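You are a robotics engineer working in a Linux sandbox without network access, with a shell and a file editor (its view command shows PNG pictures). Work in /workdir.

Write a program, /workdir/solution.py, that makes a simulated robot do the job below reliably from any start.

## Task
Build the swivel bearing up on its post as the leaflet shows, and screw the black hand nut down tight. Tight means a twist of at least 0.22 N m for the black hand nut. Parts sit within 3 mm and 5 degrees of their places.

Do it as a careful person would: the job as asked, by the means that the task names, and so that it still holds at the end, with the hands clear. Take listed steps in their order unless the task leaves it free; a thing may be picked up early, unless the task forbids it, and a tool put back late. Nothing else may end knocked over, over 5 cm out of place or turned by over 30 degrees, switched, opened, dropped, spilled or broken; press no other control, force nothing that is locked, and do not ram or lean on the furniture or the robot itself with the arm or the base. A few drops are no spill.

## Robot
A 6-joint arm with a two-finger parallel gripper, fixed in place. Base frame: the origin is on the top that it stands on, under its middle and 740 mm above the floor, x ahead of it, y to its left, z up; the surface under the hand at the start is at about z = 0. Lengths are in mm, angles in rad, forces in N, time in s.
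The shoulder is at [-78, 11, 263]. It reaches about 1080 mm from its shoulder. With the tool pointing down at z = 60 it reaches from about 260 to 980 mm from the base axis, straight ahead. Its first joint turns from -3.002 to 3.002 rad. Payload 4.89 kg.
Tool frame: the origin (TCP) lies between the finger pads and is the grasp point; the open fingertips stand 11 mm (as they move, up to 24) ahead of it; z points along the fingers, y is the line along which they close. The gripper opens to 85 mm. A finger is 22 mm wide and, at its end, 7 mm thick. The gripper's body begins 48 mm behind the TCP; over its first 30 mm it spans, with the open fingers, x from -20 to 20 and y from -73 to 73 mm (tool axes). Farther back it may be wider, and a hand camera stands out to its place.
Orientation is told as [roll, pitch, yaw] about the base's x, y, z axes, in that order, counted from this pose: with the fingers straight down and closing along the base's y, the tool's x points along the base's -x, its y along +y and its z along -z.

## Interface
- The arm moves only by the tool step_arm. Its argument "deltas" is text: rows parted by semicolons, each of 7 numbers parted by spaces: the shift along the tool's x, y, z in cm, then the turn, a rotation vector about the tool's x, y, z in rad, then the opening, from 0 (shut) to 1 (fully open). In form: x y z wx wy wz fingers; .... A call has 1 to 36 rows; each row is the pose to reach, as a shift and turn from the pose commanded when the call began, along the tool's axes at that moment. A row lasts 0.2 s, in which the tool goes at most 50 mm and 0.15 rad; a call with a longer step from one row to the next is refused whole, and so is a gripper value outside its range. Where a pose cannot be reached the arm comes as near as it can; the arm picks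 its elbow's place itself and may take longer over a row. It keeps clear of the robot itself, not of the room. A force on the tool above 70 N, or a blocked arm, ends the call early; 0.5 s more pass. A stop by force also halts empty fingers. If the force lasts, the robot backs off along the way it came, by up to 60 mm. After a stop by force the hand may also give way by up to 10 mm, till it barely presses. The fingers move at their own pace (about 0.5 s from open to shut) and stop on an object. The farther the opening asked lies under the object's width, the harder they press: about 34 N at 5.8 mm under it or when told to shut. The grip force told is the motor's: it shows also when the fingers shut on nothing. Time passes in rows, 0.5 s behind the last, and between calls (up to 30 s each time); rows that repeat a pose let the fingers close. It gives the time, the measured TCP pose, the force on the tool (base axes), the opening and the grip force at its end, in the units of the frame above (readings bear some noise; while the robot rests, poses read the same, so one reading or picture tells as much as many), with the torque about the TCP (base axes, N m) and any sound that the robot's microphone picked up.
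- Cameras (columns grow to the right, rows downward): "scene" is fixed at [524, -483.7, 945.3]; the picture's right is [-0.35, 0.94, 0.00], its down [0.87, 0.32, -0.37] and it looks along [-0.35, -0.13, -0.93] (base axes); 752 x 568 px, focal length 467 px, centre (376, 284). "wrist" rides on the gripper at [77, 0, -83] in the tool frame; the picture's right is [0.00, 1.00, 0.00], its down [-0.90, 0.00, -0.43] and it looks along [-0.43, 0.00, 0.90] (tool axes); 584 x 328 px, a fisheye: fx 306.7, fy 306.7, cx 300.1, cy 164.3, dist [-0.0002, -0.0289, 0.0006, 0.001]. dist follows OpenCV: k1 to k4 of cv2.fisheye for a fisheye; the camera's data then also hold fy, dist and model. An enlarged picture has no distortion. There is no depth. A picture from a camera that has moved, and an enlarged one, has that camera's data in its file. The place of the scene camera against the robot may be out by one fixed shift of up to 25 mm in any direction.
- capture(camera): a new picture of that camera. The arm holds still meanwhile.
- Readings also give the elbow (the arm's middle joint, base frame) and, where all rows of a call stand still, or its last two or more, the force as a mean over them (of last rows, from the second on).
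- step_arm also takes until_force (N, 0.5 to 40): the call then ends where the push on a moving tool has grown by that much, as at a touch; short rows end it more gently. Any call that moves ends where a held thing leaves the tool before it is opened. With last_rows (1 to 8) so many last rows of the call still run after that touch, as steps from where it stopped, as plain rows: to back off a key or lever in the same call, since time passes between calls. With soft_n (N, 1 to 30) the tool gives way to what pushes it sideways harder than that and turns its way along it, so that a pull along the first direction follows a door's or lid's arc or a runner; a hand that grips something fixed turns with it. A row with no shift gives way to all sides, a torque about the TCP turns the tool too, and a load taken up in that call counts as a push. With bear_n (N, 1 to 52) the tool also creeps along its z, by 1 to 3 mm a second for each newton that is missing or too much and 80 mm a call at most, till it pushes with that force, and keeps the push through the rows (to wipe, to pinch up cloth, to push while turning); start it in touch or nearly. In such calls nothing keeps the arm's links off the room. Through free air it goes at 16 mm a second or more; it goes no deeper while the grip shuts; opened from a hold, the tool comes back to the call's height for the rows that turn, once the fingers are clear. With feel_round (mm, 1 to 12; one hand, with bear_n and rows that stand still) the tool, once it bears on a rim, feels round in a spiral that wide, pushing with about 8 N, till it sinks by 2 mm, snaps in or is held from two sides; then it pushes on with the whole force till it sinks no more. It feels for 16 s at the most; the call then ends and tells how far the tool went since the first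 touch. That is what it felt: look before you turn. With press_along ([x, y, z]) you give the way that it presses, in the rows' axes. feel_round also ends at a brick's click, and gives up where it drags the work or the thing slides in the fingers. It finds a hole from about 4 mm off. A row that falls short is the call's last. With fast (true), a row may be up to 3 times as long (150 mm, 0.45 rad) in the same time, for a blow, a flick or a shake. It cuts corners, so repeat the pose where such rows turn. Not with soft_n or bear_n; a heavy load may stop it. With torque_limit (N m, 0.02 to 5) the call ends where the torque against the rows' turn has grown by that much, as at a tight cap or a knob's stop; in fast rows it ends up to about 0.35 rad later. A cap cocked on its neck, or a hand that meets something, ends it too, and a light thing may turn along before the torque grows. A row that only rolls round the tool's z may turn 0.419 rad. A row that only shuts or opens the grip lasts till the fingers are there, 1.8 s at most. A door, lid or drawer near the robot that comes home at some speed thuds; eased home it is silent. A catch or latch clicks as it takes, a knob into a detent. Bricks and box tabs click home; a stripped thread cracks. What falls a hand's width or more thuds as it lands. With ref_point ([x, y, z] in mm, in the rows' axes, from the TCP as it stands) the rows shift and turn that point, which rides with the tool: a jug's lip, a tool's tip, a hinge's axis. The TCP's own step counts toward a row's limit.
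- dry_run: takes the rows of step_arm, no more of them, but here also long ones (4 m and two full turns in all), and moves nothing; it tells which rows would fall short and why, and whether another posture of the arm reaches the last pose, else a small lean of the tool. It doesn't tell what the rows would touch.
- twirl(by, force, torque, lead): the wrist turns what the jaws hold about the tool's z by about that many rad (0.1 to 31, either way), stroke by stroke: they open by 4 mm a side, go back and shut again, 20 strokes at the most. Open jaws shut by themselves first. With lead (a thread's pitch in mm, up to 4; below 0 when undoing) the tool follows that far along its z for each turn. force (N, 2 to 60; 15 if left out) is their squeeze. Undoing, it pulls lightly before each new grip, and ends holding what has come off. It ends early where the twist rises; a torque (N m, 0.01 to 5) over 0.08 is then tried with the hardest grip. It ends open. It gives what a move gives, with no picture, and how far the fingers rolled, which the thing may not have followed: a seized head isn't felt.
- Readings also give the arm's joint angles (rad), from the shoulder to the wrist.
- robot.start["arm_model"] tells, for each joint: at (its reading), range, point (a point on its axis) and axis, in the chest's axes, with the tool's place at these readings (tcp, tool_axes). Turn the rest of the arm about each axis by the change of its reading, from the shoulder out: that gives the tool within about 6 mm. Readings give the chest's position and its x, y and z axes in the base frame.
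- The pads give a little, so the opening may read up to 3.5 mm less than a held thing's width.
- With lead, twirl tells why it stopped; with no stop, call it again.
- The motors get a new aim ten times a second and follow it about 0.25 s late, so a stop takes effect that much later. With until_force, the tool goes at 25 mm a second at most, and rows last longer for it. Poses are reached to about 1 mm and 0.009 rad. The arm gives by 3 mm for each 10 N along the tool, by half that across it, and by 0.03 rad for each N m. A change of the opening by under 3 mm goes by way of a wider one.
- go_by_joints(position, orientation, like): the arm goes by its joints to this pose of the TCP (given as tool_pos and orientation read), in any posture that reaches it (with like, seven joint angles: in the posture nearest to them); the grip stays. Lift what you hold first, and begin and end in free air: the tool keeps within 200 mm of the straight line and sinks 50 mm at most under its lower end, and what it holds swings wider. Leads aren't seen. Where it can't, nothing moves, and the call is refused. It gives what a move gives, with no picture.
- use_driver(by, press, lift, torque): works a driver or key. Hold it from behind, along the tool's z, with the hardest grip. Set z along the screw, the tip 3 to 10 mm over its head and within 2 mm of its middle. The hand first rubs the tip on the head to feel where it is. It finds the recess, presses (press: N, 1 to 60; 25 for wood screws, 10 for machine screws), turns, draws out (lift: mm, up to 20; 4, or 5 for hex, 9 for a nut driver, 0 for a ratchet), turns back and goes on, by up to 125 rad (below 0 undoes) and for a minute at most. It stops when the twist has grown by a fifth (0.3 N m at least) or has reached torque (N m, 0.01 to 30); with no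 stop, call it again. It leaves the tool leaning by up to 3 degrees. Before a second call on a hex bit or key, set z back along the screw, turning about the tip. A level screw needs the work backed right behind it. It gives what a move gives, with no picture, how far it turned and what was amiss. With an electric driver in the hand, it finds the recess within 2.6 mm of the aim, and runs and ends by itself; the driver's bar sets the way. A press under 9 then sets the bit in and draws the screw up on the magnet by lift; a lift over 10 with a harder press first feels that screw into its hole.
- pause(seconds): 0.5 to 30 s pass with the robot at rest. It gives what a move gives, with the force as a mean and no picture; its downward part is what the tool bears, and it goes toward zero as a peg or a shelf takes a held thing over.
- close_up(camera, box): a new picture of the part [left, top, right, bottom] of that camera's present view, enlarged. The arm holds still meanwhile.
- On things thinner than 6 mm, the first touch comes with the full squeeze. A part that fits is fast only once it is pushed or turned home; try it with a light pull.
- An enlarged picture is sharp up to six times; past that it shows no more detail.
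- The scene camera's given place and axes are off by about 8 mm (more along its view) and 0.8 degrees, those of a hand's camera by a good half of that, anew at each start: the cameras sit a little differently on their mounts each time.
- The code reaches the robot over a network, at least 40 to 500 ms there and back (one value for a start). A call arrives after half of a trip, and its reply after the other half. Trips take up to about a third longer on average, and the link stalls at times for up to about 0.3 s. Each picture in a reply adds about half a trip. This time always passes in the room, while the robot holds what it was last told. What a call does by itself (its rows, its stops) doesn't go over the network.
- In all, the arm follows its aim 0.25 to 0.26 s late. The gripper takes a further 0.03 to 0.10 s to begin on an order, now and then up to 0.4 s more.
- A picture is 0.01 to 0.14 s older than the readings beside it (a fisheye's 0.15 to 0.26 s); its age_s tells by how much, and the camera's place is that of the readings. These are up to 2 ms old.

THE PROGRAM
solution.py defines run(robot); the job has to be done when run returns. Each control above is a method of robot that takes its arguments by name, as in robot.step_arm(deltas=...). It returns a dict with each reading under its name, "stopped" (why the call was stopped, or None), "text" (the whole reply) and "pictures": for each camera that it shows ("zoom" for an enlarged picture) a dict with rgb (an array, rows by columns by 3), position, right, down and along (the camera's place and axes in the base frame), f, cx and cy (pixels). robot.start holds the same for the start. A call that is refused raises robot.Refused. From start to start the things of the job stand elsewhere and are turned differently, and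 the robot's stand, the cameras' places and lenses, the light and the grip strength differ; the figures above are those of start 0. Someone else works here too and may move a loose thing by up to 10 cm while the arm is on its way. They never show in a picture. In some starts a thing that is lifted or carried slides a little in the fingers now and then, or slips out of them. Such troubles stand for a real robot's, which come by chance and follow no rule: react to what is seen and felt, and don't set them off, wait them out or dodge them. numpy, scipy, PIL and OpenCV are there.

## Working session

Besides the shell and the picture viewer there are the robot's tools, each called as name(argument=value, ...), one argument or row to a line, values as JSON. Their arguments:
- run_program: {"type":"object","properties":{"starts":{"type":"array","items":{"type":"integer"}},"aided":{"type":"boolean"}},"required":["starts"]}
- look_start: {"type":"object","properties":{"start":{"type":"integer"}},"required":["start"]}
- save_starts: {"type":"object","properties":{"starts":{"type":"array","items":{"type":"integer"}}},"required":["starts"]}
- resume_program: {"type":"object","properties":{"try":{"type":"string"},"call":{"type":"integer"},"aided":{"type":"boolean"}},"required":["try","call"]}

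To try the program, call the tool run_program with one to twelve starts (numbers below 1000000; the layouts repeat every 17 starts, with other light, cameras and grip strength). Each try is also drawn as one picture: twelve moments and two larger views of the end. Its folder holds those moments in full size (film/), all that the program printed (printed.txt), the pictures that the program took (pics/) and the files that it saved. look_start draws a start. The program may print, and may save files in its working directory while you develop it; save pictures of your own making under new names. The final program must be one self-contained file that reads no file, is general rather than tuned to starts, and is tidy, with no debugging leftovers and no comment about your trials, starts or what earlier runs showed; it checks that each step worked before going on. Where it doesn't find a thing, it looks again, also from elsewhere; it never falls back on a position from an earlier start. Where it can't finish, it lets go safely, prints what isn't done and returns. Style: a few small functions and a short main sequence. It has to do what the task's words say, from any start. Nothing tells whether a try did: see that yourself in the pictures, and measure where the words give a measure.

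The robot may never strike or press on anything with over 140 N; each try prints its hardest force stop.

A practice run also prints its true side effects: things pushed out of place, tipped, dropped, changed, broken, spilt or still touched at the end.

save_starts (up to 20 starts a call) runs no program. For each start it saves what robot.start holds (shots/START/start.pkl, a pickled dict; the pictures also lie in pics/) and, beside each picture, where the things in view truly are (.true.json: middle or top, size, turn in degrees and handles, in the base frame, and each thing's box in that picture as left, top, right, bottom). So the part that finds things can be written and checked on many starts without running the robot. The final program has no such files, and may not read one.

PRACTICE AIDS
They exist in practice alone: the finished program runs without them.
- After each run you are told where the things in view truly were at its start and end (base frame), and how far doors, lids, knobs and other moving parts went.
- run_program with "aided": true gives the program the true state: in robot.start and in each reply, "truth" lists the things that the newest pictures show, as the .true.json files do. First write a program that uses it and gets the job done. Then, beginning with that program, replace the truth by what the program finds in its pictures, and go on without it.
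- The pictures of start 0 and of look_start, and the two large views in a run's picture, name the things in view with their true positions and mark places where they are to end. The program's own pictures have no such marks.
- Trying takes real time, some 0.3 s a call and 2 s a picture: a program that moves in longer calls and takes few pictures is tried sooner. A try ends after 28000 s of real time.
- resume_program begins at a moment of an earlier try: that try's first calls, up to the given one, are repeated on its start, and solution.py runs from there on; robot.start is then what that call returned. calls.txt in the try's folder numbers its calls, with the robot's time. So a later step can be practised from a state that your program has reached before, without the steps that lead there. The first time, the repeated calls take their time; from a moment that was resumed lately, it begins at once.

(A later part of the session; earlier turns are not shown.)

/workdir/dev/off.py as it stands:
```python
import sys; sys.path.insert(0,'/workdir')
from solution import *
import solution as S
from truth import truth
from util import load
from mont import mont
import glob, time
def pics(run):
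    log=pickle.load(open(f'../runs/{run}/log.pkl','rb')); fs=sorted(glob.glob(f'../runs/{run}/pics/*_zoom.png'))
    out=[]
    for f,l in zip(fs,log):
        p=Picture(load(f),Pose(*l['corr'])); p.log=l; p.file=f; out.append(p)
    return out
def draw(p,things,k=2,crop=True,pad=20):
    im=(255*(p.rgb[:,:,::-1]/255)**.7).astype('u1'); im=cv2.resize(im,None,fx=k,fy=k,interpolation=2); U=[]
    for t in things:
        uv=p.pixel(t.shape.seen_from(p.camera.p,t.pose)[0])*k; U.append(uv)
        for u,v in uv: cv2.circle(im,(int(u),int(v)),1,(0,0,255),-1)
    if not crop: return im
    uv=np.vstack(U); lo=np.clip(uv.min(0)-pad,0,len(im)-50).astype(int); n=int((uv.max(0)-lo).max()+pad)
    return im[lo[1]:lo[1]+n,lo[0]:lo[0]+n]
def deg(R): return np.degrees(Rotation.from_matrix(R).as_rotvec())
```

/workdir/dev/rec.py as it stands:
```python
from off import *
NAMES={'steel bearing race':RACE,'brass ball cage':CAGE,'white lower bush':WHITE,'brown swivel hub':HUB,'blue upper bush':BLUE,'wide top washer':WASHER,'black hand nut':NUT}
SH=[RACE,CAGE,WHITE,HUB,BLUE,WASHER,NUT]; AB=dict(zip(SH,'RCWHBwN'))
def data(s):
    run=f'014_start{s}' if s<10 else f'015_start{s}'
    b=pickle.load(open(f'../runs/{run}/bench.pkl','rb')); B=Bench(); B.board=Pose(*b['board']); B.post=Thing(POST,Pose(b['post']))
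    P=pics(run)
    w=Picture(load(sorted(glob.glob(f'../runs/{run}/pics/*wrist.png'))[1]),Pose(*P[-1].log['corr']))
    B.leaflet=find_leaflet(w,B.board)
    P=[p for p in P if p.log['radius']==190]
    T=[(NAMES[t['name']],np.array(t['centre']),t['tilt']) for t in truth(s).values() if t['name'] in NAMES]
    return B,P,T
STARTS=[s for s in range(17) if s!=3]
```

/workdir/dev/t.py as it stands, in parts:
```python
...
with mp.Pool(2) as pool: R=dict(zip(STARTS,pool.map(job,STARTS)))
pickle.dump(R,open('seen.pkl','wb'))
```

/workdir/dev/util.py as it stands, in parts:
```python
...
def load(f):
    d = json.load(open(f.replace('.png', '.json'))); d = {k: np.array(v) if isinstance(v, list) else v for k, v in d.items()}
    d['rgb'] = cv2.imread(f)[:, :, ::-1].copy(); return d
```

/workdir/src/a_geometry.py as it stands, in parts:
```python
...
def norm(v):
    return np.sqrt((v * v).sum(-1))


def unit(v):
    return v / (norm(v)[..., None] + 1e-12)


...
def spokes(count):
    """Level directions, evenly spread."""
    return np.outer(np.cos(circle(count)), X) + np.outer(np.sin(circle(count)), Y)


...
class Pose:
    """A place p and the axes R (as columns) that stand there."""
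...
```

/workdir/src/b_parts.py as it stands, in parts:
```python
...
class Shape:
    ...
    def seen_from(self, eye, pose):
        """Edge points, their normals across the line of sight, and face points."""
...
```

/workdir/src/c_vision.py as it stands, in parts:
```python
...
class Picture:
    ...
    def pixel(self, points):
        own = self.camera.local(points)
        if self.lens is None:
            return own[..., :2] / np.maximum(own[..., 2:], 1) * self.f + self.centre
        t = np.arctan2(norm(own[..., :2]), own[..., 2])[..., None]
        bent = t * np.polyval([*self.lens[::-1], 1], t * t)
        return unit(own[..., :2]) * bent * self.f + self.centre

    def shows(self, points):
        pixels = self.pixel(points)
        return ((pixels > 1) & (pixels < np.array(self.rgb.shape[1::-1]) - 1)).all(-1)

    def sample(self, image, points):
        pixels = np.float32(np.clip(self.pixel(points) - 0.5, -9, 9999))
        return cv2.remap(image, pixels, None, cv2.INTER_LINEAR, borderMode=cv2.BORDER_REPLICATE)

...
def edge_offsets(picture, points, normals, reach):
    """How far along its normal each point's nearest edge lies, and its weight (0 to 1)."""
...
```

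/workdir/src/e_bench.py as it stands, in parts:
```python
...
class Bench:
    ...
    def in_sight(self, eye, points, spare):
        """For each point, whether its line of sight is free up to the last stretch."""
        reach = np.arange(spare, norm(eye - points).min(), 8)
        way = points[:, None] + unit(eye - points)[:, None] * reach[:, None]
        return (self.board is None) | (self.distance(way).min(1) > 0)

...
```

View /workdir/pics/m.png

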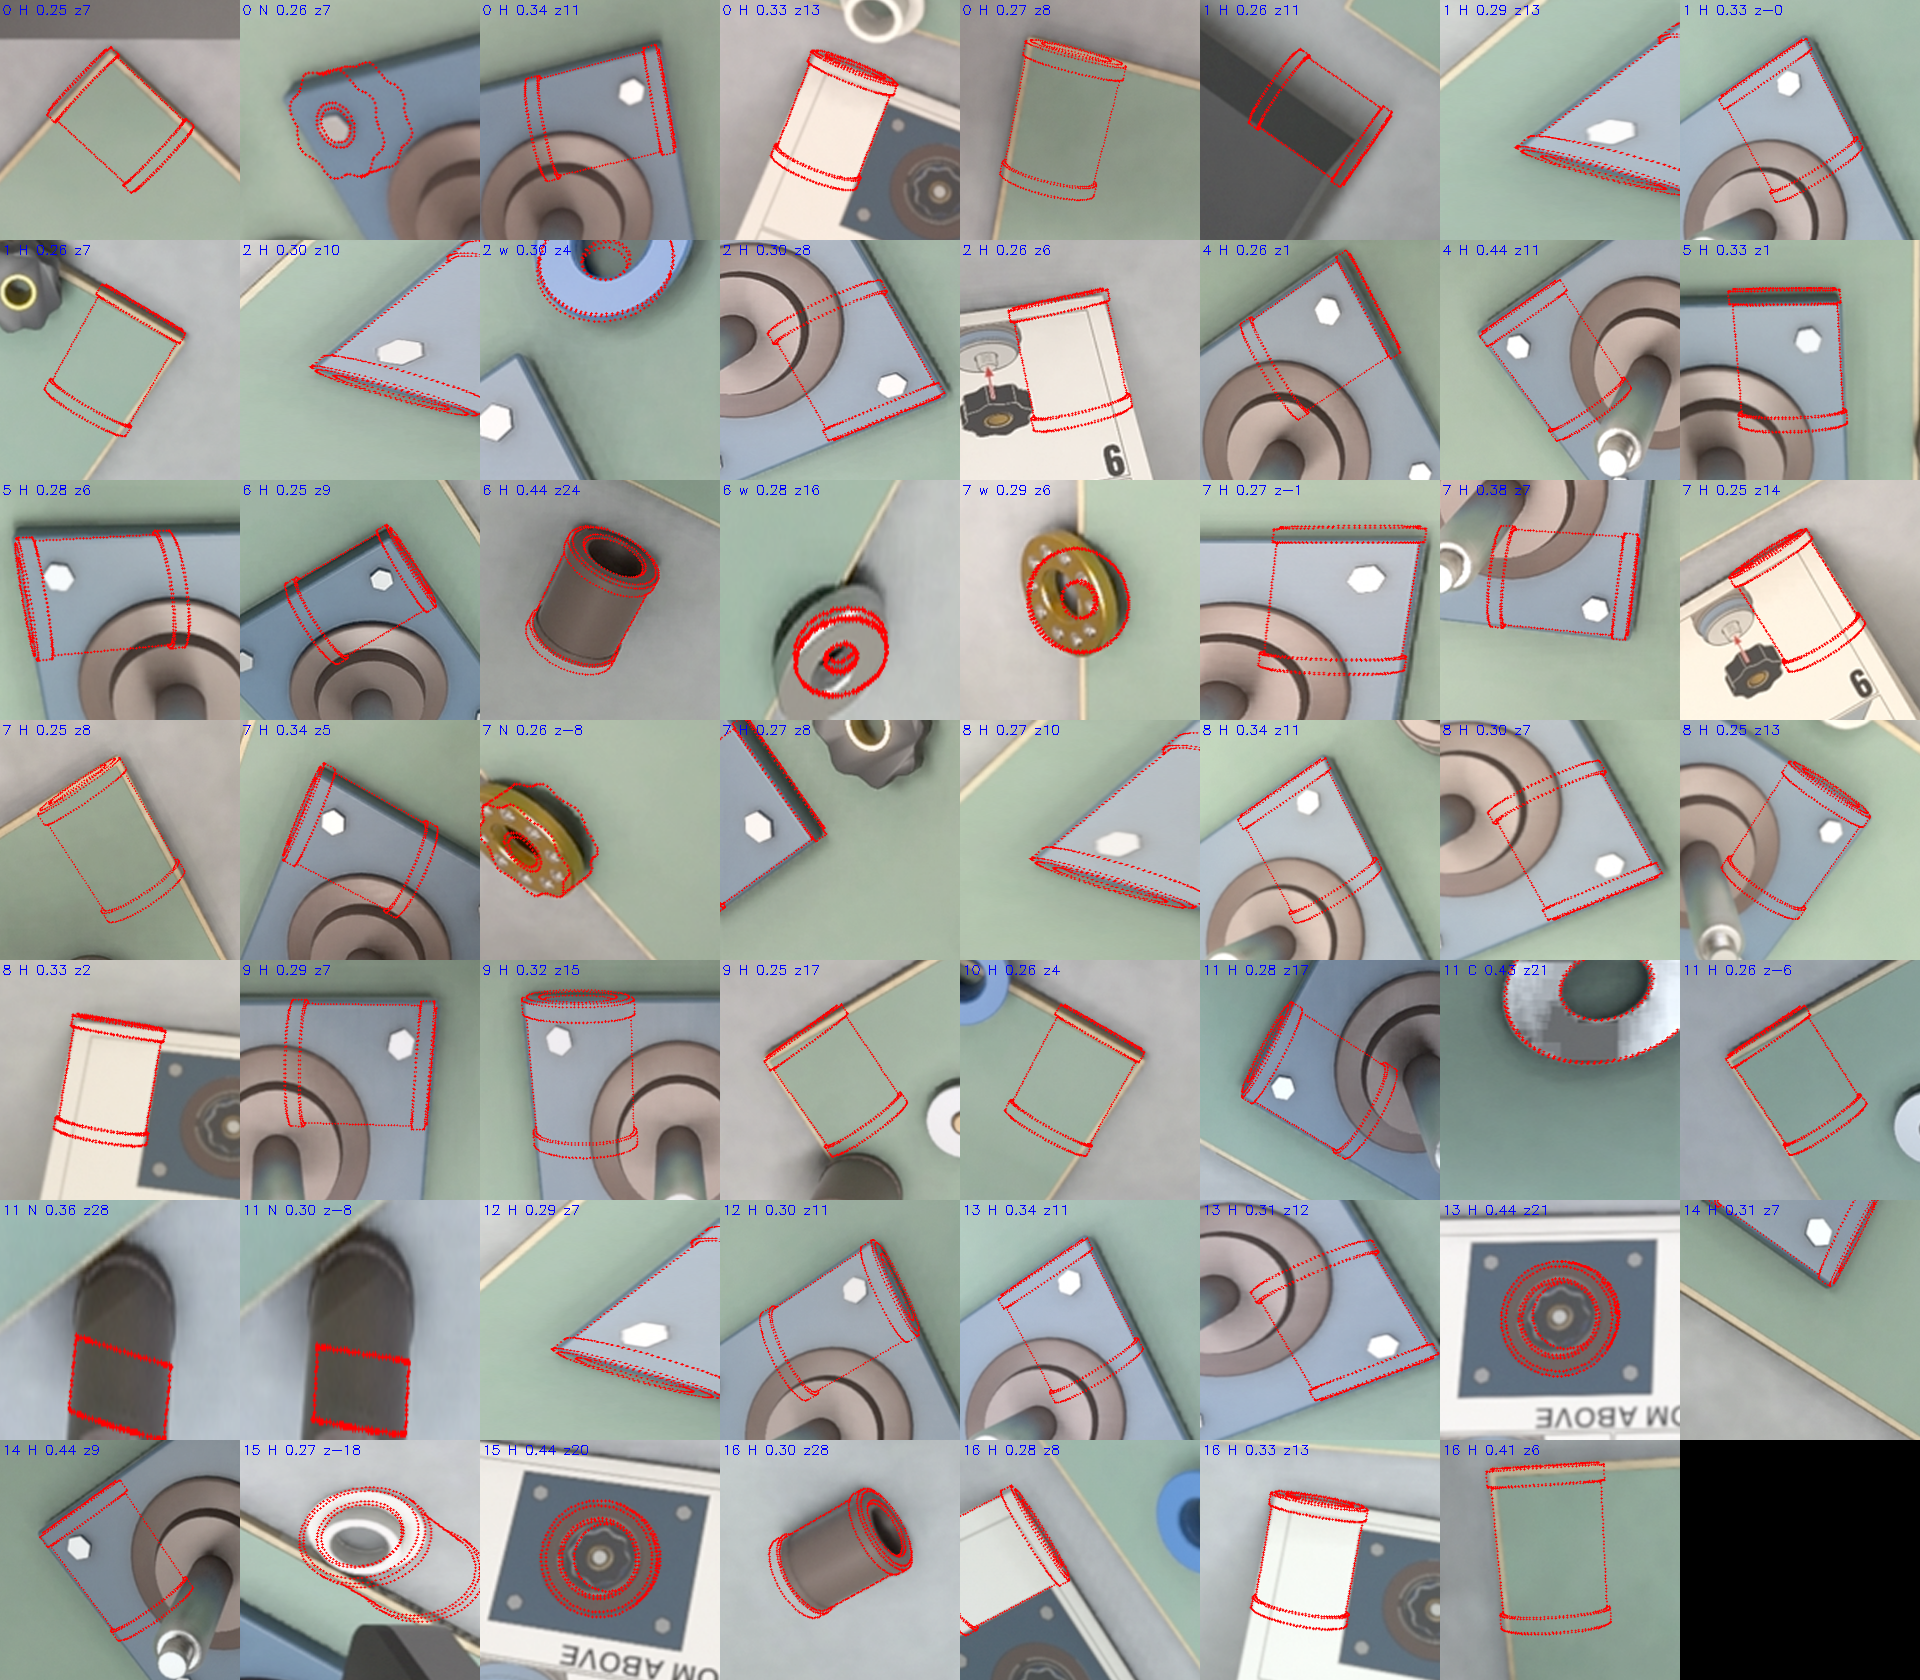

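```bash
cd /workdir/dev; cat > t3.py <<'EOF'
from rec import *
np.set_printoptions(precision=2,suppress=True,linewidth=200)
R=pickle.load(open('seen.pkl','rb')); F=[]
for s in STARTS:
    B,P,T=data(s); out,cpu=R[s]
    for o in out:
        p=P[o[0]]; sh=SH[o[1]]; pose=Pose(o[2],o[3]); ok=any(a is sh and norm(o[2]-c)<38 for a,c,_ in T)
        pts,n,faces=sh.seen_from(p.camera.p,pose); w=edge_offsets(p,pts,n,1.2)[1]
        u=unit(p.pixel(pts)-p.pixel(pose.p)); a1=norm(w@u/w.sum()-u.mean(0))
        rgb=p.sample(p.rgb,faces[None])[0]+3; ar=p.sample(p.rgb,(pose.p+1.5*sh.size*spokes(24))[None])[0]+3
        ref=np.percentile(ar.sum(1),70); r,g,b=rgb.T
        ray=(p.camera.p-pose.p)/(p.camera.p-pose.p)[2]; gp=pose.p+ray*(13-pose.p[2])
        F.append((o[1],ok,o[4],a1,np.mean(rgb.sum(1)<.75*ref),np.median(rgb.sum(1))/ref,np.median(r/b),B.in_sight(p.camera.p,gp[None],0)[0],p.shows(pts).mean()))
F=np.array(F)
for i in range(7):
    for ok in (1,0):
        A=F[(F[:,0]==i)&(F[:,1]==ok)]
        if len(A): print(AB[SH[i]],ok,len(A),*[f'{n} {np.percentile(A[:,k],[0,5,50,95,100])}' for k,n in [(3,'a1'),(4,'dark'),(5,'rel')]],'sight',A[:,7].mean().round(2))
A=F[(F[:,1]==0)]; print(A[(A[:,7]>0)&((A[:,0]!=3)|(A[:,4]>.3))])
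EOF
python3 t3.py
```

```text
R 1 72 a1 [0.01 0.02 0.07 0.22 0.52] dark [0.   0.32 0.42 1.   1.  ] rel [0.51 0.65 0.87 1.65 1.84] sight 1.0
C 1 32 a1 [0.01 0.02 0.07 0.47 0.83] dark [0.   0.18 0.48 0.9  1.  ] rel [0.48 0.49 0.78 1.16 1.3 ] sight 1.0
C 0 1 a1 [0.48 0.48 0.48 0.48 0.48] dark [0.37 0.37 0.37 0.37 0.37] rel [0.8 0.8 0.8 0.8 0.8] sight 1.0
W 1 35 a1 [0.01 0.01 0.04 0.13 0.47] dark [0.   0.02 0.15 0.33 0.63] rel [0.54 1.03 1.2  1.4  1.42] sight 1.0
H 1 45 a1 [0.02 0.02 0.07 0.19 0.51] dark [0.61 0.64 1.   1.   1.  ] rel [0.37 0.4  0.45 0.59 0.65] sight 1.0
H 0 46 a1 [0.1  0.2  0.38 0.57 0.58] dark [0.   0.09 0.38 0.78 1.  ] rel [0.3  0.49 0.83 1.2  1.22] sight 0.24
B 1 35 a1 [0.01 0.02 0.06 0.44 0.79] dark [0.24 0.3  0.4  0.61 0.96] rel [0.63 0.66 0.89 1.04 1.08] sight 1.0
w 1 19 a1 [0.04 0.04 0.05 0.1  0.18] dark [0. 0. 0. 0. 0.] rel [0.93 1.31 1.6  1.91 1.95] sight 0.0
w 0 3 a1 [0.09 0.09 0.12 0.47 0.51] dark [0.33 0.36 0.56 0.86 0.89] rel [0.49 0.52 0.75 1.18 1.23] sight 1.0
N 1 32 a1 [0.01 0.01 0.04 0.72 0.82] dark [0.61 0.76 0.99 1.   1.  ] rel [0.32 0.32 0.44 0.65 0.66] sight 1.0
N 0 4 a1 [0.16 0.17 0.3  0.45 0.48] dark [0.4  0.47 0.92 1.   1.  ] rel [0.36 0.36 0.46 0.72 0.75] sight 0.75
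[[3.   0.   0.26 0.43 0.78 0.59 1.   1.   1.  ]
 [3.   0.   0.26 0.58 0.55 0.6  0.98 1.   1.  ]
 [5.   0.   0.3  0.51 0.33 1.23 0.64 1.   0.76]
 [5.   0.   0.28 0.12 0.56 0.75 1.11 1.   1.  ]
 [5.   0.   0.29 0.09 0.89 0.49 3.31 1.   1.  ]
 [3.   0.   0.25 0.46 0.33 0.81 1.08 1.   1.  ]
 [6.   0.   0.26 0.16 0.83 0.55 2.5  1.   0.97]
 [3.   0.   0.25 0.38 0.42 0.81 1.09 1.   1.  ]
 [3.   0.   0.26 0.57 0.55 0.59 1.02 1.   1.  ]
 [1.   0.   0.43 0.48 0.37 0.8  0.9  1.   0.6 ]
 [3.   0.   0.26 0.44 0.42 0.85 0.88 1.   1.  ]
 [6.   0.   0.36 0.28 1.   0.36 1.12 1.   0.9 ]
 [6.   0.   0.3  0.48 1.   0.36 1.12 1.   1.  ]
 [3.   0.   0.3  0.19 0.77 0.47 1.06 1.   1.  ]]
```

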